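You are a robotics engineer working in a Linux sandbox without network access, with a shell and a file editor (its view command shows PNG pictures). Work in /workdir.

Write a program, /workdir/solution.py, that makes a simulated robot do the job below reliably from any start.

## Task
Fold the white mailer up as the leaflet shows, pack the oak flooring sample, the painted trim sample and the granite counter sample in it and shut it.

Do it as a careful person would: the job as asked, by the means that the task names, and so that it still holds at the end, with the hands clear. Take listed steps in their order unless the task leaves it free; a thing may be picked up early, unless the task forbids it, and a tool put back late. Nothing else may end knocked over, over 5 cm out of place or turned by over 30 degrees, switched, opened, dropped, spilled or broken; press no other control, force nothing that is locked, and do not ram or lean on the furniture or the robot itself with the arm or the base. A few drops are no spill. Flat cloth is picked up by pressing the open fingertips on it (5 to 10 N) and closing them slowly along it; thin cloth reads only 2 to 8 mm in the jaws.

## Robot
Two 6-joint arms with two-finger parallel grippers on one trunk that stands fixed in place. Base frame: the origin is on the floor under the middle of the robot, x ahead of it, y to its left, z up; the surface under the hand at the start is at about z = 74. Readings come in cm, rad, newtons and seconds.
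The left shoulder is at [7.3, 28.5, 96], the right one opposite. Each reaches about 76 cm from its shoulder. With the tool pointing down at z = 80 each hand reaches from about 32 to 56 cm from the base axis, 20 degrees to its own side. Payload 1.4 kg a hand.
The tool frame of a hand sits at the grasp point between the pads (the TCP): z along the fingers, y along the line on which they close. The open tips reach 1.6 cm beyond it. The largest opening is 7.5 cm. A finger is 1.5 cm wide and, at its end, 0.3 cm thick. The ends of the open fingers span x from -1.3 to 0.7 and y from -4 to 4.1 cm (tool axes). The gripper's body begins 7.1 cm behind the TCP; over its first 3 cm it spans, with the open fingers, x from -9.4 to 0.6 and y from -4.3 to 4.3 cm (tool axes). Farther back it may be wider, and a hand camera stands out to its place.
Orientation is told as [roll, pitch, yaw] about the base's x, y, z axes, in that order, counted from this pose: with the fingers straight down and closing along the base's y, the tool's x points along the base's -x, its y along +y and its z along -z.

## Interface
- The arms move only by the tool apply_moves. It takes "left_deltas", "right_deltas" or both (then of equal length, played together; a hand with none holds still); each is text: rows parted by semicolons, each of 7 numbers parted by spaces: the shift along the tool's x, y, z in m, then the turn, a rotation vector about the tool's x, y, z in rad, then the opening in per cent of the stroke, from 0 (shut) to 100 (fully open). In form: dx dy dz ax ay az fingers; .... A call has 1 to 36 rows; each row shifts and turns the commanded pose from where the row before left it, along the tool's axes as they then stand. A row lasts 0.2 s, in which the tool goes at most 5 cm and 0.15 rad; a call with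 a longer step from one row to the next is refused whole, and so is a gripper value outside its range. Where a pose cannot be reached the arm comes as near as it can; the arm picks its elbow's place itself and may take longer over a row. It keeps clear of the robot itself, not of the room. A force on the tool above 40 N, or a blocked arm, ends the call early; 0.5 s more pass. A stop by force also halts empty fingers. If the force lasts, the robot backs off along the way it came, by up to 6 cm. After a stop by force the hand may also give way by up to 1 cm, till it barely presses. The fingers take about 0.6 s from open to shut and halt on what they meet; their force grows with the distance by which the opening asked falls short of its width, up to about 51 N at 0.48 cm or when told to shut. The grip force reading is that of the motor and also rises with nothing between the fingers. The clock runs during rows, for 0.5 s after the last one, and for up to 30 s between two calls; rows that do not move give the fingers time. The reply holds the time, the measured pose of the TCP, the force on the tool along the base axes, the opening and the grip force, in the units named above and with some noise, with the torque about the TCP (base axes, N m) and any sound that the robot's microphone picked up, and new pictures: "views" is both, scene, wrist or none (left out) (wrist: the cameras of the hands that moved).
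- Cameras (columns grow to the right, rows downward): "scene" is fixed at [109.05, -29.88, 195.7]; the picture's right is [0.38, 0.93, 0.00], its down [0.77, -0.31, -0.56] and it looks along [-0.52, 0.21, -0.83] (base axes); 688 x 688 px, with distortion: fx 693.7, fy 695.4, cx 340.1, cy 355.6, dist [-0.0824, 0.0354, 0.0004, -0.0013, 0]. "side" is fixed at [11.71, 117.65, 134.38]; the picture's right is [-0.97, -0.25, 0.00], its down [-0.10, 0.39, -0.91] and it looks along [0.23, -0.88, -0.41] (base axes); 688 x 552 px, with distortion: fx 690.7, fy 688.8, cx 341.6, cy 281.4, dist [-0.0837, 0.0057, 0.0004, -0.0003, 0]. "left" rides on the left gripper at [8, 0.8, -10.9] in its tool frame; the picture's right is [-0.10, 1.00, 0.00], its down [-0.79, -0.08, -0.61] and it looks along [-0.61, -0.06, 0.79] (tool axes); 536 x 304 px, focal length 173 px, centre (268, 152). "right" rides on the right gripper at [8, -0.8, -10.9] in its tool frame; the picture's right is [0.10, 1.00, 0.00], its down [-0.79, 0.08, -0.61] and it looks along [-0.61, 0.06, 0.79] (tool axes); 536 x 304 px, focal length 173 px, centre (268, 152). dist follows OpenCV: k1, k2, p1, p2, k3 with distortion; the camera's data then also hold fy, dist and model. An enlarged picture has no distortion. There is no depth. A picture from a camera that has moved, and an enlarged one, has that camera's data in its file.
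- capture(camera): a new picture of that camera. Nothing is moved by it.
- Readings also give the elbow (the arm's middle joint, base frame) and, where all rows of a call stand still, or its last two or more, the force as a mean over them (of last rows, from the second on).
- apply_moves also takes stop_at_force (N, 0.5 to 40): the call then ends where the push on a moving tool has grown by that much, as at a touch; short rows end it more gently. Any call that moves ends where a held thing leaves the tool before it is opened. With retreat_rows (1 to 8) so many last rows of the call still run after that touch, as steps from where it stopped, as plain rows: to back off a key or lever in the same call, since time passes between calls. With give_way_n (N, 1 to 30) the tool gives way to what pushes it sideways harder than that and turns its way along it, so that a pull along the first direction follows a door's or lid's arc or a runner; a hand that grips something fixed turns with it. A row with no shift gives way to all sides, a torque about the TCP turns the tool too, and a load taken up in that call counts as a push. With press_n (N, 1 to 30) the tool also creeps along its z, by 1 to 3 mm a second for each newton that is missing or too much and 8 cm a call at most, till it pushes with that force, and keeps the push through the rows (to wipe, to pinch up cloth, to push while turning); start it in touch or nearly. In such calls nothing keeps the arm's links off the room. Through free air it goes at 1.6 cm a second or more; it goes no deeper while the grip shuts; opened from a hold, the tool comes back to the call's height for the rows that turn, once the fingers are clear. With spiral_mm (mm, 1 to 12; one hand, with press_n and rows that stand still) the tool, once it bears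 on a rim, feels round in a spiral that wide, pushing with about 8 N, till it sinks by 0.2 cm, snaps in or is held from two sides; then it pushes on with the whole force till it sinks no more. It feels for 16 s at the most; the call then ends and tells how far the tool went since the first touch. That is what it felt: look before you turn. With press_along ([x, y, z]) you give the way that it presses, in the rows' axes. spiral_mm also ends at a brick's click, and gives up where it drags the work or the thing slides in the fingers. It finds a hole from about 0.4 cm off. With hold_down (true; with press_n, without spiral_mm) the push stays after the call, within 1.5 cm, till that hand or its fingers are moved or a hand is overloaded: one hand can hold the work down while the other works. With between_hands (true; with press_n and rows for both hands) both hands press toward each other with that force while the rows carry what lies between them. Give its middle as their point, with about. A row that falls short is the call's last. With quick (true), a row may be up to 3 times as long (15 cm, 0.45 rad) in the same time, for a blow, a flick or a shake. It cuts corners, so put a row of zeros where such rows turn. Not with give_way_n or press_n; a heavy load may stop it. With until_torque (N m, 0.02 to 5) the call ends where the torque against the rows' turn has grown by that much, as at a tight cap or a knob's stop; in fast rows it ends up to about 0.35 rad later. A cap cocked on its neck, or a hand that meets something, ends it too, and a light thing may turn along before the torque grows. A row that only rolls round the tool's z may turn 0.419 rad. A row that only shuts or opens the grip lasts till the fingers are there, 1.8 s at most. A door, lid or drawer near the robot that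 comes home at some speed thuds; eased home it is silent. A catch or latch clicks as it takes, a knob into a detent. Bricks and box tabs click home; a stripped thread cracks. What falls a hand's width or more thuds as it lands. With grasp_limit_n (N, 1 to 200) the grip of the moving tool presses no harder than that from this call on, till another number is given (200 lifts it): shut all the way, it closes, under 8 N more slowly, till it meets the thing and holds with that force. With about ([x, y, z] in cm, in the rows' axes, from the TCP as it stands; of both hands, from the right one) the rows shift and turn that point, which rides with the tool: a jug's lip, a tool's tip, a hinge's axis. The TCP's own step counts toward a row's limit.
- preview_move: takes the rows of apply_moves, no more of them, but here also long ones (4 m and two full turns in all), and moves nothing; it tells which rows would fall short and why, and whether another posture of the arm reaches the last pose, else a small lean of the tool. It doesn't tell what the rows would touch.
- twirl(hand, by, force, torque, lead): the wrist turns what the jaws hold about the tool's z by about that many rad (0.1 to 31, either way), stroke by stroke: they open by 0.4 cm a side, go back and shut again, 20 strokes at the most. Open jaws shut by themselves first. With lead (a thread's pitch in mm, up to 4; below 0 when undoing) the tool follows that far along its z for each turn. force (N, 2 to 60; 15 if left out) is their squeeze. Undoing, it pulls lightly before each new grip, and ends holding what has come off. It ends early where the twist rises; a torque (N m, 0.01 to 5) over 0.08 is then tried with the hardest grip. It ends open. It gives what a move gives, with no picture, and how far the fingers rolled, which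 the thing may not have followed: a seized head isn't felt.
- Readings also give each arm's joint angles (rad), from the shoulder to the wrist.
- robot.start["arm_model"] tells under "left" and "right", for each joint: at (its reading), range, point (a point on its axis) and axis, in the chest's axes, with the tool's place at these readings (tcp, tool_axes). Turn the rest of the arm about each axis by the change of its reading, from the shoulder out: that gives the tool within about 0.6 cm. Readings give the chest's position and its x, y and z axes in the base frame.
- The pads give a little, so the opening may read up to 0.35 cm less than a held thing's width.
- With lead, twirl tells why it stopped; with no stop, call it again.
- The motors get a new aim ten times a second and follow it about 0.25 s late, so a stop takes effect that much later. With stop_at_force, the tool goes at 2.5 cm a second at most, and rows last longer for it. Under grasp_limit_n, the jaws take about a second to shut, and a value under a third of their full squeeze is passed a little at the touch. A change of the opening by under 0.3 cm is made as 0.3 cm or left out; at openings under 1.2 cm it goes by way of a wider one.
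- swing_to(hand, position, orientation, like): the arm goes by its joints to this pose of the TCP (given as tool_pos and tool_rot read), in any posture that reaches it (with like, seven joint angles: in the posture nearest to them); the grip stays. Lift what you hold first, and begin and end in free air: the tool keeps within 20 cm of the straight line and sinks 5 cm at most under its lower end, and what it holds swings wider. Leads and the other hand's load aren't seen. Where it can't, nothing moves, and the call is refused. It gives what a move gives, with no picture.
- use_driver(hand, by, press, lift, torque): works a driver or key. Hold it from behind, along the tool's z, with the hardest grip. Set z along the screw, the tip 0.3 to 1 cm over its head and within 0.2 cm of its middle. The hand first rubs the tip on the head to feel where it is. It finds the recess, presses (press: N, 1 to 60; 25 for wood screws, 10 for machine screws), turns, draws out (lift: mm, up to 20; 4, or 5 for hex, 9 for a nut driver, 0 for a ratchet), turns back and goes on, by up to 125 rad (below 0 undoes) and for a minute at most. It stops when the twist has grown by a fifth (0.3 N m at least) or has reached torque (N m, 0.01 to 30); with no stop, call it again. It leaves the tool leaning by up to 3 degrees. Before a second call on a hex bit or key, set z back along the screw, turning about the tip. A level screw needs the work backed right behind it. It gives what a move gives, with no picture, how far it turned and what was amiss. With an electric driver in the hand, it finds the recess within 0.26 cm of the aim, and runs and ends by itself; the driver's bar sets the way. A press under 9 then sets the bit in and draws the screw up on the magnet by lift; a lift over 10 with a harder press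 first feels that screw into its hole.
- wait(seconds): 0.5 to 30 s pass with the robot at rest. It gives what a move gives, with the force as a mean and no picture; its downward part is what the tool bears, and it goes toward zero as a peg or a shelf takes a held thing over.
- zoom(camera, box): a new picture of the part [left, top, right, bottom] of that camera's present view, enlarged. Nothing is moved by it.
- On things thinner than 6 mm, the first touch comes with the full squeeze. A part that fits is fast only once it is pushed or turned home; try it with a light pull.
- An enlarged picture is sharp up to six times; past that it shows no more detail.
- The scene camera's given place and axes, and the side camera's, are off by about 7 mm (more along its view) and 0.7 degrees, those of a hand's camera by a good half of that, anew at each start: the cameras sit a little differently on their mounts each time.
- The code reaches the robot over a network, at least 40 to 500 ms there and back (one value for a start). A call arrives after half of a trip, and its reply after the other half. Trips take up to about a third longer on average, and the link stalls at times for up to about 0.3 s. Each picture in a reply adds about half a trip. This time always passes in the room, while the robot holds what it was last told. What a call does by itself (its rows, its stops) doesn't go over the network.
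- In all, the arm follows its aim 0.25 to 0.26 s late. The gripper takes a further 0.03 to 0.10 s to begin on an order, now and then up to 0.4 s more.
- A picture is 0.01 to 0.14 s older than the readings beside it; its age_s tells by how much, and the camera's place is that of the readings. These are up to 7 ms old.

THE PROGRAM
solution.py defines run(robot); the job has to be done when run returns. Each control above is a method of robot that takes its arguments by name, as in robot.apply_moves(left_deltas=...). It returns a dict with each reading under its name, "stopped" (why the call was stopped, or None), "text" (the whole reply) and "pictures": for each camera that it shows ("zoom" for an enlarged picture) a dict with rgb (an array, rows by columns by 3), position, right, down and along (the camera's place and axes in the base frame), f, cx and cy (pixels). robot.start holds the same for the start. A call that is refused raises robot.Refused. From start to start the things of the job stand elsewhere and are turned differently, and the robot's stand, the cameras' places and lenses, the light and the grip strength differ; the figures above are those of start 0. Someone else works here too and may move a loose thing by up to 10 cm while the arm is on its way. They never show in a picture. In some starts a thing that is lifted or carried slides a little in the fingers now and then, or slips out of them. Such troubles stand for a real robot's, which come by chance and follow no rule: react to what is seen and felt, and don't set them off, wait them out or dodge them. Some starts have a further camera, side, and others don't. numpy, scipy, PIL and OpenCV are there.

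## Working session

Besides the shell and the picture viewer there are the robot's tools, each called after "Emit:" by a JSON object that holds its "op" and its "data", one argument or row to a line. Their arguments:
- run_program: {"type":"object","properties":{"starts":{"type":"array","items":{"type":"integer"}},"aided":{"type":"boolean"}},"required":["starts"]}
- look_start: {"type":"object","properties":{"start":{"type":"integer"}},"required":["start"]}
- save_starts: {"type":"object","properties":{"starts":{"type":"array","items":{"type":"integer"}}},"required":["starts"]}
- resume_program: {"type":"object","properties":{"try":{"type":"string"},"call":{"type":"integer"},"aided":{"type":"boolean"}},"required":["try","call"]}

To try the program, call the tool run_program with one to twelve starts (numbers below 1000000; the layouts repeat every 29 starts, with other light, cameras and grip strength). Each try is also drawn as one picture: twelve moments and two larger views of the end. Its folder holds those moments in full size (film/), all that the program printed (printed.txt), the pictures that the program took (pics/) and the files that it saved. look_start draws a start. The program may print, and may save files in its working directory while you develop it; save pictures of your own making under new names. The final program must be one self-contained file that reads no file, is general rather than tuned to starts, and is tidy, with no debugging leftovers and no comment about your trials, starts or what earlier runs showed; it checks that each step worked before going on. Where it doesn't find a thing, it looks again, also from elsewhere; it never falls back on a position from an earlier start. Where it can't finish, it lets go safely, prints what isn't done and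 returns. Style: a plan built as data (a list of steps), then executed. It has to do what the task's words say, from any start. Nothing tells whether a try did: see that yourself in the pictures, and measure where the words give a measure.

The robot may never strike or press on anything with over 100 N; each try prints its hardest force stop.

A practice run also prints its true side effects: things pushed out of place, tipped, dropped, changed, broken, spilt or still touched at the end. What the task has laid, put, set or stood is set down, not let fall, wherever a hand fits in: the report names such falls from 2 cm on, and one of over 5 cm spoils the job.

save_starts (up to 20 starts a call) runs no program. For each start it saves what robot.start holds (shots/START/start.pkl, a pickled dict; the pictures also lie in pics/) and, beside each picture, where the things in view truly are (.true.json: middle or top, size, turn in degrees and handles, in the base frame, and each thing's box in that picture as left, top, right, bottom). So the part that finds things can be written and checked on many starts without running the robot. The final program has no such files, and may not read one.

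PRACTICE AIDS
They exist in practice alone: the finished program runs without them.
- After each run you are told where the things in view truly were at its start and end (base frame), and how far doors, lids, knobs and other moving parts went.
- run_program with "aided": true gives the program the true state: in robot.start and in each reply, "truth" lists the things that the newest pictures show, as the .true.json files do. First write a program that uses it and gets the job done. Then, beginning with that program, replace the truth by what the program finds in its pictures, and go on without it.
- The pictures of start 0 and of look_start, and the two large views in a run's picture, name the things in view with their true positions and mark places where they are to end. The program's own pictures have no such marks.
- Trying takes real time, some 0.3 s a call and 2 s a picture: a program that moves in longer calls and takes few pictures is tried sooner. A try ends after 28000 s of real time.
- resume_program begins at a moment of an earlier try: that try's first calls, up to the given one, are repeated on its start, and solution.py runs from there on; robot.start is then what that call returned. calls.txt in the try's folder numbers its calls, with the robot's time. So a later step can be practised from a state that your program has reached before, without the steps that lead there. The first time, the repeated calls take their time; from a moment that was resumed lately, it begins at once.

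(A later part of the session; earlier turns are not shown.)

Emit:
{"op": "run_program", "data": {
  "starts": [131,132,133,134,136,137,138,139,140,141,142,143],
  "aided": true
}}

```text
start 131: the program ran to its end; ended at 611 s after 394 calls; force stops 0; side effects: none; picture: runs/054_start131/film.png
truly, at the start (base frame, cm): white mailer middle [27.5, -10.3, 74.2], turned -116.0 degrees; oak flooring sample middle [33.6, 34.5, 74.8], turned 88.0 degrees; white mailer inside top [27.9, -10.5, 74.3], turned -116.0 degrees; painted trim sample middle [46.0, -38.3, 74.8], turned -61.0 degrees; granite counter sample middle [26.5, -33.5, 74.8], turned 166.0 degrees; white mailer right back ear middle [30.4, -24.4, 74.1], turned to 0.0 degrees (shut 90.0, open 0.0); white mailer right lid wing middle [38.6, -27.8, 74.2], turned to 0.0 degrees (shut 90.0, open 0.0); white mailer left front ear middle [24.6, 3.8, 74.2], turned to -0.0 degrees (shut 90.0, open 0.0); white mailer left outer wall middle [33.2, 1.3, 74.1], turned to -0.0 degrees (shut 90.0, open 0.0); white mailer left wall top middle [34.9, 4.8, 74.1], turned to 0.0 degrees (shut 90.0, open 0.0); white mailer left inner wall middle [36.6, 8.2, 74.1], turned to 0.0 degrees (shut 90.0, open 0.0); white mailer right wall top middle [20.1, -25.4, 74.1], turned to 0.0 degrees (shut 90.0, open 0.0); white mailer right inner wall middle [18.5, -28.8, 74.1], turned to 0.0 degrees (shut 90.0, open 0.0); white mailer right outer wall middle [21.8, -21.9, 74.2], turned to -0.0 degrees (shut 90.0, open 0.0); white mailer front wall middle [19.5, -6.4, 74.2], turned to 0.0 degrees (shut 90.0, open 0.0); white mailer left back ear middle [40.4, -3.9, 74.1], turned to 0.0 degrees (shut 90.0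, open 0.0)
truly, at the end (base frame, cm): white mailer middle [37.8, -2.3, 74.1], turned -91.0 degrees; oak flooring sample middle [39.1, -2.0, 75.1], turned -90.0 degrees; white mailer inside top [38.2, -2.3, 74.3], turned -91.0 degrees; painted trim sample middle [38.6, -2.7, 76.7], turned 89.0 degrees; granite counter sample middle [38.9, -2.6, 78.3], turned -89.0 degrees; white mailer left wall top middle [38.0, 6.7, 81.3], turned to 90.2 degrees (shut 90.0, open 0.0); white mailer right wall top middle [37.6, -11.3, 81.3], turned to 89.3 degrees (shut 90.0, open 0.0); white mailer left front ear middle [34.9, 6.8, 77.6], turned to 89.5 degrees (shut 90.0, open 0.0); white mailer left outer wall middle [38.0, 7.0, 77.7], turned to 89.6 degrees (shut 90.0, open 0.0); white mailer right front ear middle [34.6, -11.3, 77.6], turned to 89.5 degrees (shut 90.0, open 0.0); white mailer right outer wall middle [37.6, -11.7, 77.7], turned to 89.6 degrees (shut 90.0, open 0.0); white mailer left inner wall middle [38.0, 6.3, 77.8], turned to 89.2 degrees (shut 90.0, open 0.0); white mailer left lid wing middle [38.2, 5.9, 78.4], turned to 89.8 degrees (shut 90.0, open 0.0); white mailer right inner wall middle [37.6, -11.0, 77.8], turned to 90.2 degrees (shut 90.0, open 0.0); white mailer left back ear middle [40.9, 6.6, 77.5], turned to 89.5 degrees (shut 90.0, open 0.0); white mailer right lid wing middle [37.8, -10.3, 78.4], turned to 94.6 degrees (shut 90.0, open 0.0)
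truly, parts that move: white mailer right back ear turns from 90 (shut) to 0 (open) degrees: 0 at the start, 0 to 95 on the way, 89.5 at the end; white mailer right lid wing turns from 90 (shut) to 0 (open) degrees: 0 at the start, -1 to 172 on the way, 94.6 at the end; white mailer left front ear turns from 90 (shut) to 0 (open) degrees: -0 at the start, -53 to 90 on the way, 89.5 at the end; white mailer left outer wall turns from 90 (shut) to 0 (open) degrees: -0 at the start, -0 to 90.3 on the way, 89.6 at the end; white mailer left wall top turns from 90 (shut) to 0 (open) degrees: 0 at the start, 0 to 99 on the way, 90.2 at the end; white mailer left inner wall turns from 90 (shut) to 0 (open) degrees: 0 at the start, 0 to 103.9 on the way, 89.2 at the end; white mailer right wall top turns from 90 (shut) to 0 (open) degrees: 0 at the start, 0 to 90.6 on the way, 89.3 at the end; white mailer right inner wall turns from 90 (shut) to 0 (open) degrees: 0 at the start, 0 to 130 on the way, 90.2 at the end
The mailer is folded, packed and shut.

start 132: the program ran to its end; ended at 658 s after 448 calls; force stops 0; side effects: none; picture: runs/054_start132/film.png
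truly, at the start (base frame, cm): white mailer middle [44.5, 0.7, 74.1], turned -103.0 degrees; oak flooring sample middle [55.9, 37.4, 74.8], turned -149.0 degrees; white mailer inside top [44.9, 0.6, 74.3], turned -103.0 degrees; painted trim sample middle [55.5, -35.0, 74.8], turned 136.0 degrees; granite counter sample middle [68.4, -23.4, 74.8], turned 175.0 degrees; white mailer left front ear middle [38.5, 13.8, 74.1], turned to -0.0 degrees (shut 90.0, open 0.0); white mailer front wall middle [35.8, 2.7, 74.1], turned to 0.0 degrees (shut 90.0, open 0.0); white mailer right front ear middle [33.4, -8.4, 74.1], turned to -0.0 degrees (shut 90.0, open 0.0); white mailer right wall top middle [40.8, -15.6, 74.1], turned to 0.0 degrees (shut 90.0, open 0.0); white mailer right inner wall middle [39.9, -19.3, 74.1], turned to 0.0 degrees (shut 90.0, open 0.0); white mailer left outer wall middle [47.4, 13.3, 74.1], turned to -0.0 degrees (shut 90.0, open 0.0); white mailer right outer wall middle [41.6, -11.8, 74.1], turned to -0.0 degrees (shut 90.0, open 0.0); white mailer left wall top middle [48.3, 17.1, 74.1], turned to 0.0 degrees (shut 90.0, open 0.0); white mailer left inner wall middle [49.2, 20.8, 74.1], turned to 0.0 degrees (shut 90.0, open 0.0); white mailer right back ear middle [50.6, -12.3, 74.1], turned to 0.0 degrees (shut 90.0, open 0.0); white mailer left back ear middle [55.7, 9.8, 74.1], turned to 0.0 degrees (shut 90.0, open 0.0)
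truly, at the end (base frame, cm): white mailer middle [43.2, -1.8, 74.1], turned -111.0 degrees; oak flooring sample middle [43.8, -2.2, 75.1], turned 71.0 degrees; white mailer inside top [43.6, -2.0, 74.3], turned -111.0 degrees; painted trim sample middle [43.9, -1.8, 76.7], turned -109.0 degrees; granite counter sample middle [44.1, -1.8, 78.3], turned -108.0 degrees; white mailer right wall top middle [40.1, -10.3, 81.3], turned to 89.1 degrees (shut 90.0, open 0.0); white mailer right lid wing middle [40.0, -9.1, 82.1], turned to 94.7 degrees (shut 90.0, open 0.0); white mailer right outer wall middle [40.0, -10.6, 77.7], turned to 89.6 degrees (shut 90.0, open 0.0); white mailer right back ear middle [42.8, -11.3, 77.5], turned to 89.5 degrees (shut 90.0, open 0.0); white mailer right inner wall middle [40.2, -9.9, 77.8], turned to 90.3 degrees (shut 90.0, open 0.0); white mailer right front ear middle [37.3, -9.2, 77.5], turned to 89.5 degrees (shut 90.0, open 0.0); white mailer left lid wing middle [45.7, 6.1, 82.1], turned to 89.1 degrees (shut 90.0, open 0.0); white mailer left wall top middle [46.4, 6.6, 81.3], turned to 89.6 degrees (shut 90.0, open 0.0); white mailer left front ear middle [43.6, 7.7, 77.5], turned to 89.5 degrees (shut 90.0, open 0.0); white mailer tuck flap middle [37.6, 0.3, 85.8], turned to 64.7 degrees (shut 90.0, open 0.0); white mailer left outer wall middle [46.5, 6.9, 77.7], turned to 89.6 degrees (shut 90.0, open 0.0)
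truly, parts that move: white mailer left front ear turns from 90 (shut) to 0 (open) degrees: -0 at the start, -69.3 to 90 on the way, 89.5 at the end; white mailer front wall turns from 90 (shut) to 0 (open) degrees: 0 at the start, 0 to 158.7 on the way, 90.8 at the end; white mailer right front ear turns from 90 (shut) to 0 (open) degrees: -0 at the start, -69.3 to 90.1 on the way, 89.5 at the end; white mailer right wall top turns from 90 (shut) to 0 (open) degrees: 0 at the start, 0 to 90.6 on the way, 89.1 at the end; white mailer right inner wall turns from 90 (shut) to 0 (open) degrees: 0 at the start, 0 to 133.4 on the way, 90.3 at the end; white mailer left outer wall turns from 90 (shut) to 0 (open) degrees: -0 at the start, -0 to 90.4 on the way, 89.6 at the end; white mailer right outer wall turns from 90 (shut) to 0 (open) degrees: -0 at the start, -5 to 90.4 on the way, 89.6 at the end; white mailer left wall top turns from 90 (shut) to 0 (open) degrees: 0 at the start, 0 to 90.9 on the way, 89.6 at the end
Could not shut the lid: the lid springs up. Not done: shut the lid.

start 133: the program ran to its end; ended at 514 s after 381 calls; force stops 0; side effects: none; picture: runs/054_start133/film.png
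truly, at the start (base frame, cm): white mailer middle [42.9, -3.2, 74.1], turned -88.0 degrees; oak flooring sample middle [37.0, 31.7, 74.8], turned -17.0 degrees; white mailer inside top [43.3, -3.2, 74.3], turned -88.0 degrees; painted trim sample middle [42.6, -41.2, 74.8], turned -92.0 degrees; granite counter sample middle [56.5, -27.8, 74.8], turned -4.0 degrees; white mailer right wall top middle [43.6, -20.0, 74.1], turned to 0.0 degrees (shut 90.0, open 0.0); white mailer right inner wall middle [43.8, -23.8, 74.1], turned to 0.0 degrees (shut 90.0, open 0.0); white mailer right front ear middle [34.6, -15.0, 74.1], turned to -0.0 degrees (shut 90.0, open 0.0); white mailer right outer wall middle [43.4, -16.1, 74.1], turned to -0.0 degrees (shut 90.0, open 0.0); white mailer left front ear middle [33.6, 7.8, 74.1], turned to -0.0 degrees (shut 90.0, open 0.0); white mailer right back ear middle [52.2, -14.2, 74.1], turned to 0.0 degrees (shut 90.0, open 0.0); white mailer left outer wall middle [42.3, 9.7, 74.1], turned to -0.0 degrees (shut 90.0, open 0.0); white mailer left wall top middle [42.1, 13.6, 74.1], turned to 0.0 degrees (shut 90.0, open 0.0); white mailer left inner wall middle [42.0, 17.4, 74.1], turned to 0.0 degrees (shut 90.0, open 0.0); white mailer front wall middle [34.0, -3.6, 74.1], turned to 0.0 degrees (shut 90.0, open 0.0); white mailer back wall middle [51.8, -2.8, 74.1], turned to -0.0 degrees (shut 90.0, open 0.0)
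truly, at the end (base frame, cm): white mailer middle [37.1, 1.6, 74.1], turned -89.0 degrees; oak flooring sample middle [38.2, 2.4, 75.1], turned -89.0 degrees; white mailer inside top [37.5, 1.6, 74.3], turned -89.0 degrees; painted trim sample middle [38.0, 1.7, 76.7], turned 88.0 degrees; granite counter sample middle [37.9, 0.6, 78.3], turned 90.0 degrees; white mailer left wall top middle [37.0, 10.6, 81.3], turned to 85.5 degrees (shut 90.0, open 0.0); white mailer left front ear middle [34.0, 10.5, 77.6], turned to 89.5 degrees (shut 90.0, open 0.0); white mailer right wall top middle [37.3, -7.4, 81.3], turned to 88.5 degrees (shut 90.0, open 0.0); white mailer left outer wall middle [37.0, 10.9, 77.7], turned to 89.6 degrees (shut 90.0, open 0.0); white mailer right front ear middle [34.2, -7.5, 77.6], turned to 89.5 degrees (shut 90.0, open 0.0); white mailer left inner wall middle [37.0, 10.2, 77.8], turned to 93.9 degrees (shut 90.0, open 0.0); white mailer left lid wing middle [37.2, 9.8, 78.4], turned to 89.2 degrees (shut 90.0, open 0.0); white mailer right outer wall middle [37.3, -7.8, 77.7], turned to 89.6 degrees (shut 90.0, open 0.0); white mailer left back ear middle [39.9, 10.6, 77.5], turned to 89.5 degrees (shut 90.0, open 0.0); white mailer right inner wall middle [37.3, -7.1, 77.8], turned to 90.9 degrees (shut 90.0, open 0.0); white mailer right lid wing middle [37.5, -6.4, 78.4], turned to 94.5 degrees (shut 90.0, open 0.0)
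truly, parts that move: white mailer right wall top turns from 90 (shut) to 0 (open) degrees: 0 at the start, 0 to 90 on the way, 88.5 at the end; white mailer right inner wall turns from 90 (shut) to 0 (open) degrees: 0 at the start, 0 to 133.2 on the way, 90.9 at the end; white mailer right front ear turns from 90 (shut) to 0 (open) degrees: -0 at the start, -73.1 to 90.8 on the way, 89.5 at the end; white mailer right outer wall turns from 90 (shut) to 0 (open) degrees: -0 at the start, -5 to 90.4 on the way, 89.6 at the end; white mailer left front ear turns from 90 (shut) to 0 (open) degrees: -0 at the start, -73.1 to 90 on the way, 89.5 at the end; white mailer right back ear turns from 90 (shut) to 0 (open) degrees: 0 at the start, 0 to 91.6 on the way, 89.5 at the end; white mailer left outer wall turns from 90 (shut) to 0 (open) degrees: -0 at the start, -0 to 90.4 on the way, 89.6 at the end; white mailer left wall top turns from 90 (shut) to 0 (open) degrees: 0 at the start, 0 to 86.9 on the way, 85.5 at the end
The mailer is folded, packed and shut.

start 134: the program ran to its end; ended at 542 s after 377 calls; force stops 0; side effects: none; picture: runs/054_start134/film.png
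truly, at the start (base frame, cm): white mailer middle [44.2, -13.9, 74.1], turned -96.0 degrees; oak flooring sample middle [46.8, 24.6, 74.8], turned 150.0 degrees; white mailer inside top [44.6, -13.9, 74.3], turned -96.0 degrees; painted trim sample middle [60.8, -42.1, 74.8], turned -74.0 degrees; granite counter sample middle [48.0, -50.6, 74.8], turned -129.0 degrees; white mailer right front ear middle [34.2, -24.2, 74.1], turned to -0.0 degrees (shut 90.0, open 0.0); white mailer left front ear middle [36.7, -1.6, 74.1], turned to -0.0 degrees (shut 90.0, open 0.0); white mailer right outer wall middle [42.8, -26.7, 74.1], turned to -0.0 degrees (shut 90.0, open 0.0); white mailer right wall top middle [42.4, -30.6, 74.1], turned to 0.0 degrees (shut 90.0, open 0.0); white mailer front wall middle [35.4, -12.9, 74.1], turned to 0.0 degrees (shut 90.0, open 0.0); white mailer right inner wall middle [42.0, -34.3, 74.1], turned to 0.0 degrees (shut 90.0, open 0.0); white mailer left outer wall middle [45.6, -1.0, 74.1], turned to -0.0 degrees (shut 90.0, open 0.0); white mailer left wall top middle [46.0, 2.8, 74.1], turned to 0.0 degrees (shut 90.0, open 0.0); white mailer left inner wall middle [46.4, 6.6, 74.1], turned to 0.0 degrees (shut 90.0, open 0.0); white mailer right back ear middle [51.8, -26.1, 74.1], turned to 0.0 degrees (shut 90.0, open 0.0); white mailer back wall middle [53.1, -14.8, 74.1], turned to -0.0 degrees (shut 90.0, open 0.0)
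truly, at the end (base frame, cm): white mailer middle [38.5, 1.2, 74.1], turned -96.0 degrees; oak flooring sample middle [39.5, 1.6, 75.1], turned 84.0 degrees; white mailer inside top [38.9, 1.2, 74.3], turned -96.0 degrees; painted trim sample middle [39.4, 1.1, 76.7], turned 84.0 degrees; granite counter sample middle [39.3, 0.2, 78.3], turned -95.0 degrees; white mailer right wall top middle [37.5, -7.7, 81.3], turned to 90.0 degrees (shut 90.0, open 0.0); white mailer left front ear middle [36.4, 10.5, 77.6], turned to 89.5 degrees (shut 90.0, open 0.0); white mailer left wall top middle [39.5, 10.2, 81.3], turned to 89.3 degrees (shut 90.0, open 0.0); white mailer right front ear middle [34.5, -7.4, 77.6], turned to 89.5 degrees (shut 90.0, open 0.0); white mailer right outer wall middle [37.5, -8.1, 77.7], turned to 89.6 degrees (shut 90.0, open 0.0); white mailer right inner wall middle [37.6, -7.3, 77.8], turned to 89.5 degrees (shut 90.0, open 0.0); white mailer left outer wall middle [39.5, 10.5, 77.7], turned to 89.6 degrees (shut 90.0, open 0.0); white mailer right lid wing middle [37.8, -6.9, 78.4], turned to 90.8 degrees (shut 90.0, open 0.0); white mailer right back ear middle [40.4, -8.0, 77.5], turned to 89.5 degrees (shut 90.0, open 0.0); white mailer left inner wall middle [39.4, 9.8, 77.8], turned to 90.2 degrees (shut 90.0, open 0.0); white mailer left lid wing middle [39.6, 9.4, 78.4], turned to 89.2 degrees (shut 90.0, open 0.0)
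truly, parts that move: white mailer right front ear turns from 90 (shut) to 0 (open) degrees: -0 at the start, -73.9 to 90 on the way, 89.5 at the end; white mailer left front ear turns from 90 (shut) to 0 (open) degrees: -0 at the start, -73.9 to 89.9 on the way, 89.5 at the end; white mailer right outer wall turns from 90 (shut) to 0 (open) degrees: -0 at the start, -0.7 to 90.3 on the way, 89.6 at the end; white mailer right wall top turns from 90 (shut) to 0 (open) degrees: 0 at the start, 0 to 98.2 on the way, 90 at the end; white mailer front wall turns from 90 (shut) to 0 (open) degrees: 0 at the start, 0 to 160 on the way, 89.3 at the end; white mailer right inner wall turns from 90 (shut) to 0 (open) degrees: 0 at the start, 0 to 109.6 on the way, 89.5 at the end; white mailer left outer wall turns from 90 (shut) to 0 (open) degrees: -0 at the start, -0 to 90.3 on the way, 89.6 at the end; white mailer left wall top turns from 90 (shut) to 0 (open) degrees: 0 at the start, 0 to 91.7 on the way, 89.3 at the end
The mailer is folded, packed and shut.

start 136: the program ran to its end; ended at 537 s after 412 calls; force stops 0; side effects: none; picture: runs/054_start136/film.png
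truly, at the start (base frame, cm): white mailer middle [46.0, 8.7, 74.1], turned -79.0 degrees; oak flooring sample middle [53.7, 46.9, 74.8], turned -120.0 degrees; white mailer inside top [46.4, 8.7, 74.3], turned -79.0 degrees; painted trim sample middle [68.8, -13.9, 74.8], turned -134.0 degrees; granite counter sample middle [50.2, -25.3, 74.8], turned 18.0 degrees; white mailer left front ear middle [35.3, 18.2, 74.1], turned to -0.0 degrees (shut 90.0, open 0.0); white mailer right front ear middle [39.5, -4.2, 74.1], turned to -0.0 degrees (shut 90.0, open 0.0); white mailer left wall top middle [43.0, 25.2, 74.1], turned to 0.0 degrees (shut 90.0, open 0.0); white mailer left outer wall middle [43.7, 21.3, 74.1], turned to -0.0 degrees (shut 90.0, open 0.0); white mailer left inner wall middle [42.3, 28.9, 74.1], turned to 0.0 degrees (shut 90.0, open 0.0); white mailer front wall middle [37.3, 7.0, 74.1], turned to 0.0 degrees (shut 90.0, open 0.0); white mailer right outer wall middle [48.4, -4.0, 74.1], turned to -0.0 degrees (shut 90.0, open 0.0); white mailer right wall top middle [49.1, -7.8, 74.1], turned to 0.0 degrees (shut 90.0, open 0.0); white mailer right inner wall middle [49.8, -11.6, 74.1], turned to 0.0 degrees (shut 90.0, open 0.0); white mailer left back ear middle [52.6, 21.5, 74.1], turned to 0.0 degrees (shut 90.0, open 0.0); white mailer back wall middle [54.8, 10.3, 74.1], turned to -0.0 degrees (shut 90.0, open 0.0)
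truly, at the end (base frame, cm): white mailer middle [38.9, -0.4, 74.1], turned -88.0 degrees; oak flooring sample middle [40.1, -0.4, 75.1], turned 91.0 degrees; white mailer inside top [39.3, -0.4, 74.3], turned -88.0 degrees; painted trim sample middle [39.6, -0.9, 76.7], turned -89.0 degrees; granite counter sample middle [39.8, -0.4, 78.3], turned 94.0 degrees; white mailer left wall top middle [38.5, 8.6, 81.3], turned to 90.2 degrees (shut 90.0, open 0.0); white mailer right wall top middle [39.3, -9.5, 81.3], turned to 88.6 degrees (shut 90.0, open 0.0); white mailer left front ear middle [35.5, 8.4, 77.6], turned to 89.5 degrees (shut 90.0, open 0.0); white mailer right front ear middle [36.3, -9.6, 77.6], turned to 89.5 degrees (shut 90.0, open 0.0); white mailer left outer wall middle [38.5, 8.9, 77.7], turned to 89.6 degrees (shut 90.0, open 0.0); white mailer right outer wall middle [39.3, -9.8, 77.7], turned to 89.6 degrees (shut 90.0, open 0.0); white mailer left inner wall middle [38.6, 8.2, 77.8], turned to 89.2 degrees (shut 90.0, open 0.0); white mailer left lid wing middle [38.8, 7.7, 78.4], turned to 92.0 degrees (shut 90.0, open 0.0); white mailer right inner wall middle [39.3, -9.1, 77.8], turned to 90.9 degrees (shut 90.0, open 0.0); white mailer right lid wing middle [39.4, -8.4, 78.4], turned to 94.2 degrees (shut 90.0, open 0.0); white mailer left back ear middle [41.5, 8.7, 77.5], turned to 89.5 degrees (shut 90.0, open 0.0)
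truly, parts that move: white mailer left front ear turns from 90 (shut) to 0 (open) degrees: -0 at the start, -72.2 to 90 on the way, 89.5 at the end; white mailer right front ear turns from 90 (shut) to 0 (open) degrees: -0 at the start, -72.2 to 90 on the way, 89.5 at the end; white mailer left wall top turns from 90 (shut) to 0 (open) degrees: 0 at the start, 0 to 99.1 on the way, 90.2 at the end; white mailer left outer wall turns from 90 (shut) to 0 (open) degrees: -0 at the start, -0 to 90.3 on the way, 89.6 at the end; white mailer left inner wall turns from 90 (shut) to 0 (open) degrees: 0 at the start, 0 to 109.8 on the way, 89.2 at the end; white mailer front wall turns from 90 (shut) to 0 (open) degrees: 0 at the start, 0 to 159.5 on the way, 89.3 at the end; white mailer right outer wall turns from 90 (shut) to 0 (open) degrees: -0 at the start, -3.5 to 90.4 on the way, 89.6 at the end; white mailer right wall top turns from 90 (shut) to 0 (open) degrees: 0 at the start, 0 to 89.8 on the way, 88.6 at the end
The mailer is folded, packed and shut.

start 137: the program ran to its end; ended at 554 s after 364 calls; force stops 0; side effects: none; picture: runs/054_start137/film.png
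truly, at the start (base frame, cm): white mailer middle [42.6, -1.3, 74.1], turned -94.0 degrees; oak flooring sample middle [46.6, 39.8, 74.8], turned 104.0 degrees; white mailer inside top [43.0, -1.4, 74.3], turned -94.0 degrees; painted trim sample middle [31.9, -20.6, 74.8], turned 79.0 degrees; granite counter sample middle [52.0, -38.3, 74.8], turned 33.0 degrees; white mailer left front ear middle [34.7, 10.7, 74.1], turned to -0.0 degrees (shut 90.0, open 0.0); white mailer left outer wall middle [43.6, 11.5, 74.1], turned to -0.0 degrees (shut 90.0, open 0.0); white mailer left wall top middle [43.8, 15.4, 74.1], turned to 0.0 degrees (shut 90.0, open 0.0); white mailer left inner wall middle [44.1, 19.2, 74.1], turned to 0.0 degrees (shut 90.0, open 0.0); white mailer front wall middle [33.7, -0.7, 74.1], turned to 0.0 degrees (shut 90.0, open 0.0); white mailer right front ear middle [33.0, -12.0, 74.1], turned to -0.0 degrees (shut 90.0, open 0.0); white mailer right outer wall middle [41.7, -14.2, 74.1], turned to -0.0 degrees (shut 90.0, open 0.0); white mailer right wall top middle [41.4, -18.1, 74.1], turned to 0.0 degrees (shut 90.0, open 0.0); white mailer right inner wall middle [41.1, -21.9, 74.1], turned to 0.0 degrees (shut 90.0, open 0.0); white mailer left back ear middle [52.2, 9.4, 74.1], turned to 0.0 degrees (shut 90.0, open 0.0); white mailer back wall middle [51.6, -2.0, 74.1], turned to -0.0 degrees (shut 90.0, open 0.0)
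truly, at the end (base frame, cm): white mailer middle [37.9, -0.7, 74.1], turned -90.0 degrees; oak flooring sample middle [51.4, 41.5, 74.8], turned 93.0 degrees; white mailer inside top [38.3, -0.7, 74.3], turned -90.0 degrees; painted trim sample middle [34.0, -34.8, 74.8], turned 90.0 degrees; granite counter sample middle [52.0, -38.3, 74.8], turned 33.0 degrees; mailer leaflet middle [77.4, 31.2, 87.3], turned -90.0 degrees; white mailer left lid wing middle [43.4, 10.2, 86.4], turned to 0.1 degrees (shut 90.0, open 0.0); white mailer right lid wing middle [43.4, -11.5, 86.4], turned to -0.1 degrees (shut 90.0, open 0.0); white mailer left back ear middle [40.9, 8.4, 77.6], turned to 89.5 degrees (shut 90.0, open 0.0); white mailer right wall top middle [37.9, -9.7, 81.2], turned to 90.6 degrees (shut 90.0, open 0.0); white mailer left wall top middle [37.9, 8.4, 81.3], turned to 90.1 degrees (shut 90.0, open 0.0); white mailer left outer wall middle [37.9, 8.7, 77.7], turned to 89.6 degrees (shut 90.0, open 0.0); white mailer left inner wall middle [37.9, 8.0, 77.8], turned to 89.3 degrees (shut 90.0, open 0.0); white mailer right front ear middle [34.9, -9.7, 77.6], turned to 89.5 degrees (shut 90.0, open 0.0); white mailer right outer wall middle [37.9, -10.0, 77.7], turned to 89.6 degrees (shut 90.0, open 0.0); white mailer right inner wall middle [37.9, -9.3, 77.8], turned to 88.8 degrees (shut 90.0, open 0.0)
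truly, parts that move: white mailer left front ear turns from 90 (shut) to 0 (open) degrees: -0 at the start, -70.9 to 90 on the way, 89.5 at the end; white mailer left outer wall turns from 90 (shut) to 0 (open) degrees: -0 at the start, -0 to 90.4 on the way, 89.6 at the end; white mailer left wall top turns from 90 (shut) to 0 (open) degrees: 0 at the start, 0 to 91.3 on the way, 90.1 at the end; white mailer left inner wall turns from 90 (shut) to 0 (open) degrees: 0 at the start, 0 to 131 on the way, 89.3 at the end; white mailer front wall turns from 90 (shut) to 0 (open) degrees: 0 at the start, 0 to 159.1 on the way, 90 at the end; white mailer right front ear turns from 90 (shut) to 0 (open) degrees: -0 at the start, -70.9 to 90.1 on the way, 89.5 at the end; white mailer right outer wall turns from 90 (shut) to 0 (open) degrees: -0 at the start, -1.1 to 90.4 on the way, 89.6 at the end; white mailer right wall top turns from 90 (shut) to 0 (open) degrees: 0 at the start, 0 to 99.5 on the way, 90.6 at the end
Could not pack the oak flooring sample: the oak flooring sample is not in the jaws. Not done: pack the oak flooring sample; pack the painted trim sample; pack the granite counter sample; fold the tuck; fold the wings; shut the lid.

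start 138: the program ran to its end; ended at 491 s after 372 calls; force stops 0; side effects: none; picture: runs/054_start138/film.png
truly, at the start (base frame, cm): white mailer middle [42.2, 9.3, 74.1], turned -109.0 degrees; oak flooring sample middle [45.5, 39.2, 74.8], turned -1.0 degrees; white mailer inside top [42.6, 9.2, 74.3], turned -109.0 degrees; painted trim sample middle [53.0, -21.1, 74.8], turned -130.0 degrees; granite counter sample middle [40.0, -25.9, 74.8], turned -8.0 degrees; white mailer left front ear middle [37.7, 23.0, 74.1], turned to -0.0 degrees (shut 90.0, open 0.0); white mailer right inner wall middle [35.4, -10.1, 74.1], turned to 0.0 degrees (shut 90.0, open 0.0); white mailer right wall top middle [36.6, -6.5, 74.1], turned to 0.0 degrees (shut 90.0, open 0.0); white mailer left outer wall middle [46.5, 21.5, 74.1], turned to -0.0 degrees (shut 90.0, open 0.0); white mailer front wall middle [33.8, 12.3, 74.1], turned to 0.0 degrees (shut 90.0, open 0.0); white mailer right outer wall middle [37.9, -2.9, 74.1], turned to -0.0 degrees (shut 90.0, open 0.0); white mailer left wall top middle [47.8, 25.1, 74.1], turned to 0.0 degrees (shut 90.0, open 0.0); white mailer right front ear middle [30.1, 1.5, 74.1], turned to -0.0 degrees (shut 90.0, open 0.0); white mailer left inner wall middle [49.1, 28.7, 74.1], turned to 0.0 degrees (shut 90.0, open 0.0); white mailer right back ear middle [46.7, -4.4, 74.1], turned to 0.0 degrees (shut 90.0, open 0.0); white mailer left back ear middle [54.3, 17.1, 74.1], turned to 0.0 degrees (shut 90.0, open 0.0)
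truly, at the end (base frame, cm): white mailer middle [37.2, -0.6, 74.1], turned -98.0 degrees; oak flooring sample middle [38.5, -0.8, 75.1], turned -98.0 degrees; white mailer inside top [37.6, -0.7, 74.3], turned -98.0 degrees; painted trim sample middle [37.9, -1.3, 76.7], turned -98.0 degrees; granite counter sample middle [38.1, -1.2, 78.3], turned 86.0 degrees; white mailer right wall top middle [36.0, -9.5, 81.3], turned to 84.1 degrees (shut 90.0, open 0.0); white mailer left wall top middle [38.4, 8.3, 81.3], turned to 90.2 degrees (shut 90.0, open 0.0); white mailer left front ear middle [35.3, 8.7, 77.6], turned to 89.5 degrees (shut 90.0, open 0.0); white mailer right outer wall middle [35.9, -9.9, 77.7], turned to 89.6 degrees (shut 90.0, open 0.0); white mailer right front ear middle [33.0, -9.1, 77.6], turned to 89.5 degrees (shut 90.0, open 0.0); white mailer left outer wall middle [38.4, 8.7, 77.7], turned to 89.6 degrees (shut 90.0, open 0.0); white mailer right inner wall middle [36.0, -9.2, 77.8], turned to 95.3 degrees (shut 90.0, open 0.0); white mailer left inner wall middle [38.3, 8.0, 77.8], turned to 89.2 degrees (shut 90.0, open 0.0); white mailer right lid wing middle [36.3, -8.6, 78.4], turned to 94.3 degrees (shut 90.0, open 0.0); white mailer right back ear middle [38.9, -9.9, 77.5], turned to 89.5 degrees (shut 90.0, open 0.0); white mailer left lid wing middle [38.4, 7.5, 78.4], turned to 89.2 degrees (shut 90.0, open 0.0)
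truly, parts that move: white mailer left front ear turns from 90 (shut) to 0 (open) degrees: -0 at the start, -71.3 to 90 on the way, 89.5 at the end; white mailer right inner wall turns from 90 (shut) to 0 (open) degrees: 0 at the start, 0 to 129.8 on the way, 95.3 at the end; white mailer right wall top turns from 90 (shut) to 0 (open) degrees: 0 at the start, 0 to 85.5 on the way, 84.1 at the end; white mailer left outer wall turns from 90 (shut) to 0 (open) degrees: -0 at the start, -0 to 90.3 on the way, 89.6 at the end; white mailer front wall turns from 90 (shut) to 0 (open) degrees: 0 at the start, 0 to 159.2 on the way, 89.3 at the end; white mailer right outer wall turns from 90 (shut) to 0 (open) degrees: -0 at the start, -3.4 to 90.4 on the way, 89.6 at the end; white mailer left wall top turns from 90 (shut) to 0 (open) degrees: 0 at the start, 0 to 99.4 on the way, 90.2 at the end; white mailer right front ear turns from 90 (shut) to 0 (open) degrees: -0 at the start, -71.3 to 90 on the way, 89.5 at the end
The mailer is folded, packed and shut.

start 139: the program ran to its end; ended at 481 s after 356 calls; force stops 0; side effects: none; picture: runs/054_start139/film.png
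truly, at the start (base frame, cm): white mailer middle [42.8, -4.4, 74.1], turned -107.0 degrees; oak flooring sample middle [56.8, 27.3, 74.8], turned -64.0 degrees; white mailer inside top [43.2, -4.5, 74.3], turned -107.0 degrees; painted trim sample middle [67.8, -27.9, 74.8], turned -32.0 degrees; granite counter sample middle [55.2, -40.2, 74.8], turned 133.0 degrees; white mailer front wall middle [34.3, -1.8, 74.1], turned to 0.0 degrees (shut 90.0, open 0.0); white mailer left front ear middle [37.7, 9.1, 74.1], turned to -0.0 degrees (shut 90.0, open 0.0); white mailer right front ear middle [31.1, -12.7, 74.1], turned to -0.0 degrees (shut 90.0, open 0.0); white mailer right wall top middle [38.0, -20.4, 74.1], turned to 0.0 degrees (shut 90.0, open 0.0); white mailer right outer wall middle [39.1, -16.7, 74.1], turned to -0.0 degrees (shut 90.0, open 0.0); white mailer left outer wall middle [46.5, 8.0, 74.1], turned to -0.0 degrees (shut 90.0, open 0.0); white mailer right inner wall middle [36.9, -24.1, 74.1], turned to 0.0 degrees (shut 90.0, open 0.0); white mailer left wall top middle [47.6, 11.7, 74.1], turned to 0.0 degrees (shut 90.0, open 0.0); white mailer left inner wall middle [48.7, 15.4, 74.1], turned to 0.0 degrees (shut 90.0, open 0.0); white mailer right back ear middle [48.0, -17.8, 74.1], turned to 0.0 degrees (shut 90.0, open 0.0); white mailer back wall middle [51.4, -7.0, 74.1], turned to -0.0 degrees (shut 90.0, open 0.0)
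truly, at the end (base frame, cm): white mailer middle [38.6, 1.6, 74.1], turned -90.0 degrees; oak flooring sample middle [39.5, 2.0, 75.1], turned -91.0 degrees; white mailer inside top [39.0, 1.6, 74.3], turned -90.0 degrees; painted trim sample middle [39.6, 2.9, 76.7], turned 88.0 degrees; granite counter sample middle [39.6, 2.0, 78.3], turned -89.0 degrees; white mailer left wall top middle [38.6, 10.6, 81.2], turned to 90.7 degrees (shut 90.0, open 0.0); white mailer right wall top middle [38.5, -7.4, 81.3], turned to 89.8 degrees (shut 90.0, open 0.0); white mailer left front ear middle [35.6, 10.6, 77.6], turned to 89.5 degrees (shut 90.0, open 0.0); white mailer right front ear middle [35.5, -7.4, 77.6], turned to 89.5 degrees (shut 90.0, open 0.0); white mailer left outer wall middle [38.6, 11.0, 77.7], turned to 89.6 degrees (shut 90.0, open 0.0); white mailer right outer wall middle [38.5, -7.8, 77.7], turned to 89.6 degrees (shut 90.0, open 0.0); white mailer left inner wall middle [38.6, 10.2, 77.7], turned to 88.7 degrees (shut 90.0, open 0.0); white mailer right inner wall middle [38.5, -7.0, 77.8], turned to 89.6 degrees (shut 90.0, open 0.0); white mailer left lid wing middle [38.8, 9.6, 78.4], turned to 94.7 degrees (shut 90.0, open 0.0); white mailer right lid wing middle [38.7, -6.4, 78.4], turned to 94.0 degrees (shut 90.0, open 0.0); white mailer right back ear middle [41.5, -7.4, 77.5], turned to 89.5 degrees (shut 90.0, open 0.0)
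truly, parts that move: white mailer front wall turns from 90 (shut) to 0 (open) degrees: 0 at the start, 0 to 160 on the way, 89.3 at the end; white mailer left front ear turns from 90 (shut) to 0 (open) degrees: -0 at the start, -74.1 to 90 on the way, 89.5 at the end; white mailer right front ear turns from 90 (shut) to 0 (open) degrees: -0 at the start, -74.1 to 90.9 on the way, 89.5 at the end; white mailer right wall top turns from 90 (shut) to 0 (open) degrees: 0 at the start, 0 to 99.1 on the way, 89.8 at the end; white mailer right outer wall turns from 90 (shut) to 0 (open) degrees: -0 at the start, -0.1 to 90.3 on the way, 89.6 at the end; white mailer left outer wall turns from 90 (shut) to 0 (open) degrees: -0 at the start, -0 to 90.3 on the way, 89.6 at the end; white mailer right inner wall turns from 90 (shut) to 0 (open) degrees: 0 at the start, 0 to 104.6 on the way, 89.6 at the end; white mailer left wall top turns from 90 (shut) to 0 (open) degrees: 0 at the start, 0 to 99.4 on the way, 90.7 at the end
The mailer is folded, packed and shut.

start 140: the program ran to its end; ended at 657 s after 356 calls; force stops 0; side effects: none; picture: runs/054_start140/film.png
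truly, at the start (base frame, cm): white mailer middle [41.0, 3.7, 74.1], turned -91.0 degrees; oak flooring sample middle [59.3, 35.6, 74.8], turned -178.0 degrees; white mailer inside top [41.4, 3.7, 74.3], turned -91.0 degrees; painted trim sample middle [62.5, -27.6, 74.8], turned 48.0 degrees; granite counter sample middle [37.4, -31.6, 74.8], turned -91.0 degrees; white mailer left front ear middle [32.3, 15.3, 74.1], turned to -0.0 degrees (shut 90.0, open 0.0); white mailer front wall middle [32.0, 3.9, 74.1], turned to 0.0 degrees (shut 90.0, open 0.0); white mailer left outer wall middle [41.1, 16.6, 74.1], turned to -0.0 degrees (shut 90.0, open 0.0); white mailer left wall top middle [41.2, 20.5, 74.1], turned to 0.0 degrees (shut 90.0, open 0.0); white mailer left inner wall middle [41.2, 24.3, 74.1], turned to 0.0 degrees (shut 90.0, open 0.0); white mailer right front ear middle [32.0, -7.5, 74.1], turned to -0.0 degrees (shut 90.0, open 0.0); white mailer right wall top middle [40.7, -13.0, 74.1], turned to 0.0 degrees (shut 90.0, open 0.0); white mailer right outer wall middle [40.8, -9.2, 74.1], turned to -0.0 degrees (shut 90.0, open 0.0); white mailer left back ear middle [49.9, 15.0, 74.1], turned to 0.0 degrees (shut 90.0, open 0.0); white mailer right inner wall middle [40.7, -16.9, 74.1], turned to 0.0 degrees (shut 90.0, open 0.0); white mailer back wall middle [49.9, 3.6, 74.1], turned to -0.0 degrees (shut 90.0, open 0.0)
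truly, at the end (base frame, cm): white mailer middle [36.4, 0.2, 74.1], turned -92.0 degrees; oak flooring sample middle [37.4, 0.3, 75.1], turned 86.0 degrees; white mailer inside top [36.8, 0.2, 74.3], turned -92.0 degrees; painted trim sample middle [37.1, 1.5, 76.7], turned 88.0 degrees; granite counter sample middle [36.7, 0.2, 78.3], turned 88.0 degrees; white mailer left wall top middle [36.7, 9.2, 81.3], turned to 89.3 degrees (shut 90.0, open 0.0); white mailer right wall top middle [36.1, -8.8, 81.3], turned to 90.0 degrees (shut 90.0, open 0.0); white mailer left front ear middle [33.6, 9.3, 77.6], turned to 89.5 degrees (shut 90.0, open 0.0); white mailer left outer wall middle [36.7, 9.6, 77.7], turned to 89.6 degrees (shut 90.0, open 0.0); white mailer right front ear middle [33.0, -8.7, 77.6], turned to 89.5 degrees (shut 90.0, open 0.0); white mailer right outer wall middle [36.1, -9.1, 77.7], turned to 89.6 degrees (shut 90.0, open 0.0); white mailer left inner wall middle [36.7, 8.9, 77.8], turned to 90.2 degrees (shut 90.0, open 0.0); white mailer left lid wing middle [36.8, 8.2, 78.4], turned to 93.8 degrees (shut 90.0, open 0.0); white mailer right inner wall middle [36.1, -8.4, 77.8], turned to 89.5 degrees (shut 90.0, open 0.0); white mailer right lid wing middle [36.3, -7.9, 78.4], turned to 91.4 degrees (shut 90.0, open 0.0); white mailer left back ear middle [39.6, 9.1, 77.5], turned to 89.5 degrees (shut 90.0, open 0.0)
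truly, parts that move: white mailer left front ear turns from 90 (shut) to 0 (open) degrees: -0 at the start, -70.6 to 90 on the way, 89.5 at the end; white mailer front wall turns from 90 (shut) to 0 (open) degrees: 0 at the start, 0 to 159 on the way, 89.3 at the end; white mailer left outer wall turns from 90 (shut) to 0 (open) degrees: -0 at the start, -0 to 90.4 on the way, 89.6 at the end; white mailer left wall top turns from 90 (shut) to 0 (open) degrees: 0 at the start, 0 to 90.8 on the way, 89.3 at the end; white mailer left inner wall turns from 90 (shut) to 0 (open) degrees: 0 at the start, 0 to 121.4 on the way, 90.2 at the end; white mailer right front ear turns from 90 (shut) to 0 (open) degrees: -0 at the start, -70.6 to 90 on the way, 89.5 at the end; white mailer right wall top turns from 90 (shut) to 0 (open) degrees: 0 at the start, 0 to 91.4 on the way, 90 at the end; white mailer right outer wall turns from 90 (shut) to 0 (open) degrees: -0 at the start, -3.7 to 90.4 on the way, 89.6 at the end
The mailer is folded, packed and shut.

start 141: the program ran to its end; ended at 503 s after 365 calls; force stops 0; side effects: none; picture: runs/054_start141/film.png
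truly, at the start (base frame, cm): white mailer middle [39.4, 3.9, 74.1], turned -99.0 degrees; oak flooring sample middle [41.2, 39.4, 74.8], turned 143.0 degrees; white mailer inside top [39.8, 3.9, 74.3], turned -99.0 degrees; painted trim sample middle [52.7, -32.2, 74.8], turned 8.0 degrees; granite counter sample middle [55.7, -18.2, 74.8], turned 105.0 degrees; white mailer right front ear middle [29.0, -6.0, 74.1], turned to -0.0 degrees (shut 90.0, open 0.0); white mailer right wall top middle [36.9, -12.7, 74.1], turned to 0.0 degrees (shut 90.0, open 0.0); white mailer right outer wall middle [37.5, -8.8, 74.1], turned to -0.0 degrees (shut 90.0, open 0.0); white mailer right inner wall middle [36.4, -16.5, 74.1], turned to 0.0 degrees (shut 90.0, open 0.0); white mailer right back ear middle [46.4, -8.7, 74.1], turned to 0.0 degrees (shut 90.0, open 0.0); white mailer front wall middle [30.6, 5.2, 74.1], turned to 0.0 degrees (shut 90.0, open 0.0); white mailer left front ear middle [32.4, 16.5, 74.1], turned to -0.0 degrees (shut 90.0, open 0.0); white mailer left outer wall middle [41.3, 16.7, 74.1], turned to -0.0 degrees (shut 90.0, open 0.0); white mailer back wall middle [48.3, 2.6, 74.1], turned to -0.0 degrees (shut 90.0, open 0.0); white mailer left wall top middle [41.9, 20.5, 74.1], turned to 0.0 degrees (shut 90.0, open 0.0); white mailer left inner wall middle [42.5, 24.3, 74.1], turned to 0.0 degrees (shut 90.0, open 0.0)
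truly, at the end (base frame, cm): white mailer middle [37.0, 0.5, 74.1], turned -89.0 degrees; oak flooring sample middle [38.0, 1.3, 75.1], turned 91.0 degrees; white mailer inside top [37.4, 0.5, 74.3], turned -89.0 degrees; painted trim sample middle [37.8, 0.4, 76.7], turned 90.0 degrees; granite counter sample middle [38.0, 0.5, 78.3], turned -88.0 degrees; white mailer left wall top middle [36.8, 9.6, 81.3], turned to 90.2 degrees (shut 90.0, open 0.0); white mailer right wall top middle [37.1, -8.5, 81.3], turned to 89.9 degrees (shut 90.0, open 0.0); white mailer left front ear middle [33.8, 9.5, 77.6], turned to 89.5 degrees (shut 90.0, open 0.0); white mailer right front ear middle [34.1, -8.5, 77.6], turned to 89.5 degrees (shut 90.0, open 0.0); white mailer left outer wall middle [36.8, 9.9, 77.7], turned to 89.6 degrees (shut 90.0, open 0.0); white mailer right outer wall middle [37.1, -8.8, 77.7], turned to 89.6 degrees (shut 90.0, open 0.0); white mailer left inner wall middle [36.8, 9.2, 77.8], turned to 89.2 degrees (shut 90.0, open 0.0); white mailer right inner wall middle [37.1, -8.1, 77.8], turned to 89.5 degrees (shut 90.0, open 0.0); white mailer left lid wing middle [37.0, 8.8, 78.4], turned to 89.2 degrees (shut 90.0, open 0.0); white mailer right lid wing middle [37.3, -7.5, 78.4], turned to 92.8 degrees (shut 90.0, open 0.0); white mailer left back ear middle [39.7, 9.6, 77.5], turned to 89.5 degrees (shut 90.0, open 0.0)
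truly, parts that move: white mailer right front ear turns from 90 (shut) to 0 (open) degrees: -0 at the start, -72 to 90 on the way, 89.5 at the end; white mailer right wall top turns from 90 (shut) to 0 (open) degrees: 0 at the start, 0 to 99.4 on the way, 89.9 at the end; white mailer right outer wall turns from 90 (shut) to 0 (open) degrees: -0 at the start, -0.8 to 90.3 on the way, 89.6 at the end; white mailer right inner wall turns from 90 (shut) to 0 (open) degrees: 0 at the start, 0 to 106.4 on the way, 89.5 at the end; white mailer right back ear turns from 90 (shut) to 0 (open) degrees: 0 at the start, 0 to 90.9 on the way, 89.5 at the end; white mailer front wall turns from 90 (shut) to 0 (open) degrees: 0 at the start, 0 to 159.4 on the way, 89.3 at the end; white mailer left front ear turns from 90 (shut) to 0 (open) degrees: -0 at the start, -72 to 90 on the way, 89.5 at the end; white mailer left outer wall turns from 90 (shut) to 0 (open) degrees: -0 at the start, -0 to 90.3 on the way, 89.6 at the end
The mailer is folded, packed and shut.

start 142: the program ran to its end; ended at 521 s after 367 calls; force stops 0; side effects: none; picture: runs/054_start142/film.png
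truly, at the start (base frame, cm): white mailer middle [38.7, 8.5, 74.1], turned -105.0 degrees; oak flooring sample middle [39.5, 41.3, 74.8], turned -145.0 degrees; white mailer inside top [39.1, 8.4, 74.3], turned -105.0 degrees; painted trim sample middle [46.5, -34.6, 74.8], turned -25.0 degrees; granite counter sample middle [49.1, -20.1, 74.8], turned 134.0 degrees; white mailer right inner wall middle [33.3, -11.4, 74.1], turned to 0.0 degrees (shut 90.0, open 0.0); white mailer right wall top middle [34.3, -7.7, 74.1], turned to 0.0 degrees (shut 90.0, open 0.0); white mailer front wall middle [30.1, 10.8, 74.1], turned to 0.0 degrees (shut 90.0, open 0.0); white mailer left front ear middle [33.2, 21.8, 74.1], turned to -0.0 degrees (shut 90.0, open 0.0); white mailer right outer wall middle [35.4, -4.0, 74.1], turned to -0.0 degrees (shut 90.0, open 0.0); white mailer right front ear middle [27.2, -0.2, 74.1], turned to -0.0 degrees (shut 90.0, open 0.0); white mailer left outer wall middle [42.1, 20.9, 74.1], turned to -0.0 degrees (shut 90.0, open 0.0); white mailer right back ear middle [44.2, -4.8, 74.1], turned to 0.0 degrees (shut 90.0, open 0.0); white mailer left wall top middle [43.1, 24.7, 74.1], turned to 0.0 degrees (shut 90.0, open 0.0); white mailer back wall middle [47.4, 6.1, 74.1], turned to -0.0 degrees (shut 90.0, open 0.0); white mailer left inner wall middle [44.1, 28.3, 74.1], turned to 0.0 degrees (shut 90.0, open 0.0)
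truly, at the end (base frame, cm): white mailer middle [35.4, 1.2, 74.1], turned -90.0 degrees; oak flooring sample middle [36.2, 0.6, 75.1], turned 95.0 degrees; white mailer inside top [35.8, 1.2, 74.3], turned -90.0 degrees; painted trim sample middle [36.4, 0.8, 76.7], turned 89.0 degrees; granite counter sample middle [36.5, 0.3, 78.3], turned -86.0 degrees; white mailer left wall top middle [35.4, 10.3, 81.3], turned to 90.2 degrees (shut 90.0, open 0.0); white mailer right wall top middle [35.4, -7.8, 81.3], turned to 88.7 degrees (shut 90.0, open 0.0); white mailer left front ear middle [32.4, 10.2, 77.6], turned to 89.5 degrees (shut 90.0, open 0.0); white mailer right front ear middle [32.4, -7.8, 77.6], turned to 89.5 degrees (shut 90.0, open 0.0); white mailer left outer wall middle [35.4, 10.6, 77.7], turned to 89.6 degrees (shut 90.0, open 0.0); white mailer right outer wall middle [35.4, -8.1, 77.7], turned to 89.6 degrees (shut 90.0, open 0.0); white mailer left inner wall middle [35.4, 9.9, 77.8], turned to 89.2 degrees (shut 90.0, open 0.0); white mailer right inner wall middle [35.4, -7.4, 77.8], turned to 90.7 degrees (shut 90.0, open 0.0); white mailer left lid wing middle [35.6, 9.3, 78.4], turned to 92.7 degrees (shut 90.0, open 0.0); white mailer right lid wing middle [35.6, -6.8, 78.4], turned to 94.3 degrees (shut 90.0, open 0.0); white mailer right back ear middle [38.3, -7.8, 77.5], turned to 89.5 degrees (shut 90.0, open 0.0)
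truly, parts that move: white mailer right inner wall turns from 90 (shut) to 0 (open) degrees: 0 at the start, 0 to 130.6 on the way, 90.7 at the end; white mailer right wall top turns from 90 (shut) to 0 (open) degrees: 0 at the start, 0 to 90 on the way, 88.7 at the end; white mailer front wall turns from 90 (shut) to 0 (open) degrees: 0 at the start, 0 to 159.9 on the way, 89.3 at the end; white mailer left front ear turns from 90 (shut) to 0 (open) degrees: -0 at the start, -73.5 to 90 on the way, 89.5 at the end; white mailer right outer wall turns from 90 (shut) to 0 (open) degrees: -0 at the start, -2.2 to 90.4 on the way, 89.6 at the end; white mailer right front ear turns from 90 (shut) to 0 (open) degrees: -0 at the start, -73.5 to 90 on the way, 89.5 at the end; white mailer left outer wall turns from 90 (shut) to 0 (open) degrees: -0 at the start, -0 to 90.3 on the way, 89.6 at the end; white mailer right back ear turns from 90 (shut) to 0 (open) degrees: 0 at the start, 0 to 91.6 on the way, 89.5 at the end
The mailer is folded, packed and shut.

start 143: the program ran to its end; ended at 521 s after 387 calls; force stops 0; side effects: none; picture: runs/054_start143/film.png
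truly, at the start (base frame, cm): white mailer middle [33.1, 4.4, 74.1], turned -80.0 degrees; oak flooring sample middle [48.4, 39.4, 74.8], turned -161.0 degrees; white mailer inside top [33.5, 4.5, 74.3], turned -80.0 degrees; painted trim sample middle [50.5, -36.0, 74.8], turned 41.0 degrees; granite counter sample middle [52.5, -16.5, 74.8], turned -8.0 degrees; white mailer right inner wall middle [36.6, -15.9, 74.1], turned to 0.0 degrees (shut 90.0, open 0.0); white mailer right wall top middle [36.0, -12.1, 74.1], turned to 0.0 degrees (shut 90.0, open 0.0); white mailer right outer wall middle [35.3, -8.3, 74.1], turned to -0.0 degrees (shut 90.0, open 0.0); white mailer right front ear middle [26.4, -8.3, 74.1], turned to -0.0 degrees (shut 90.0, open 0.0); white mailer right back ear middle [43.7, -5.3, 74.1], turned to 0.0 degrees (shut 90.0, open 0.0); white mailer left front ear middle [22.5, 14.1, 74.1], turned to -0.0 degrees (shut 90.0, open 0.0); white mailer front wall middle [24.3, 2.9, 74.1], turned to 0.0 degrees (shut 90.0, open 0.0); white mailer left outer wall middle [30.9, 17.1, 74.1], turned to -0.0 degrees (shut 90.0, open 0.0); white mailer left wall top middle [30.3, 21.0, 74.1], turned to 0.0 degrees (shut 90.0, open 0.0); white mailer right lid wing middle [52.4, -3.2, 74.1], turned to 0.0 degrees (shut 90.0, open 0.0); white mailer left inner wall middle [29.6, 24.7, 74.1], turned to 0.0 degrees (shut 90.0, open 0.0)
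truly, at the end (base frame, cm): white mailer middle [38.9, 1.9, 74.1], turned -91.0 degrees; oak flooring sample middle [39.8, 2.1, 75.1], turned 88.0 degrees; white mailer inside top [39.3, 1.9, 74.3], turned -91.0 degrees; painted trim sample middle [39.4, 1.6, 76.7], turned 90.0 degrees; granite counter sample middle [39.3, 1.3, 78.3], turned 90.0 degrees; white mailer left wall top middle [39.0, 10.9, 81.3], turned to 86.4 degrees (shut 90.0, open 0.0); white mailer right wall top middle [38.8, -7.2, 81.3], turned to 89.2 degrees (shut 90.0, open 0.0); white mailer left front ear middle [35.9, 10.9, 77.6], turned to 89.5 degrees (shut 90.0, open 0.0); white mailer right front ear middle [35.8, -7.1, 77.6], turned to 89.5 degrees (shut 90.0, open 0.0); white mailer left outer wall middle [39.0, 11.2, 77.7], turned to 89.6 degrees (shut 90.0, open 0.0); white mailer right outer wall middle [38.8, -7.5, 77.7], turned to 89.6 degrees (shut 90.0, open 0.0); white mailer left inner wall middle [39.0, 10.5, 77.8], turned to 93.0 degrees (shut 90.0, open 0.0); white mailer right inner wall middle [38.8, -6.8, 77.8], turned to 90.2 degrees (shut 90.0, open 0.0); white mailer left lid wing middle [39.2, 9.8, 78.4], turned to 95.9 degrees (shut 90.0, open 0.0); white mailer right lid wing middle [39.0, -6.1, 78.4], turned to 94.6 degrees (shut 90.0, open 0.0); white mailer right back ear middle [41.7, -7.2, 77.5], turned to 89.5 degrees (shut 90.0, open 0.0)
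truly, parts that move: white mailer right inner wall turns from 90 (shut) to 0 (open) degrees: 0 at the start, 0 to 129.2 on the way, 90.2 at the end; white mailer right wall top turns from 90 (shut) to 0 (open) degrees: 0 at the start, 0 to 90.6 on the way, 89.2 at the end; white mailer right outer wall turns from 90 (shut) to 0 (open) degrees: -0 at the start, -5.4 to 90.4 on the way, 89.6 at the end; white mailer right front ear turns from 90 (shut) to 0 (open) degrees: -0 at the start, -72.9 to 90 on the way, 89.5 at the end; white mailer right back ear turns from 90 (shut) to 0 (open) degrees: 0 at the start, 0 to 92.3 on the way, 89.5 at the end; white mailer left front ear turns from 90 (shut) to 0 (open) degrees: -0 at the start, -72.9 to 90 on the way, 89.5 at the end; white mailer front wall turns from 90 (shut) to 0 (open) degrees: 0 at the start, 0 to 159.7 on the way, 89.3 at the end; white mailer left outer wall turns from 90 (shut) to 0 (open) degrees: -0 at the start, -0 to 90.4 on the way, 89.6 at the end
The mailer is folded, packed and shut.
```

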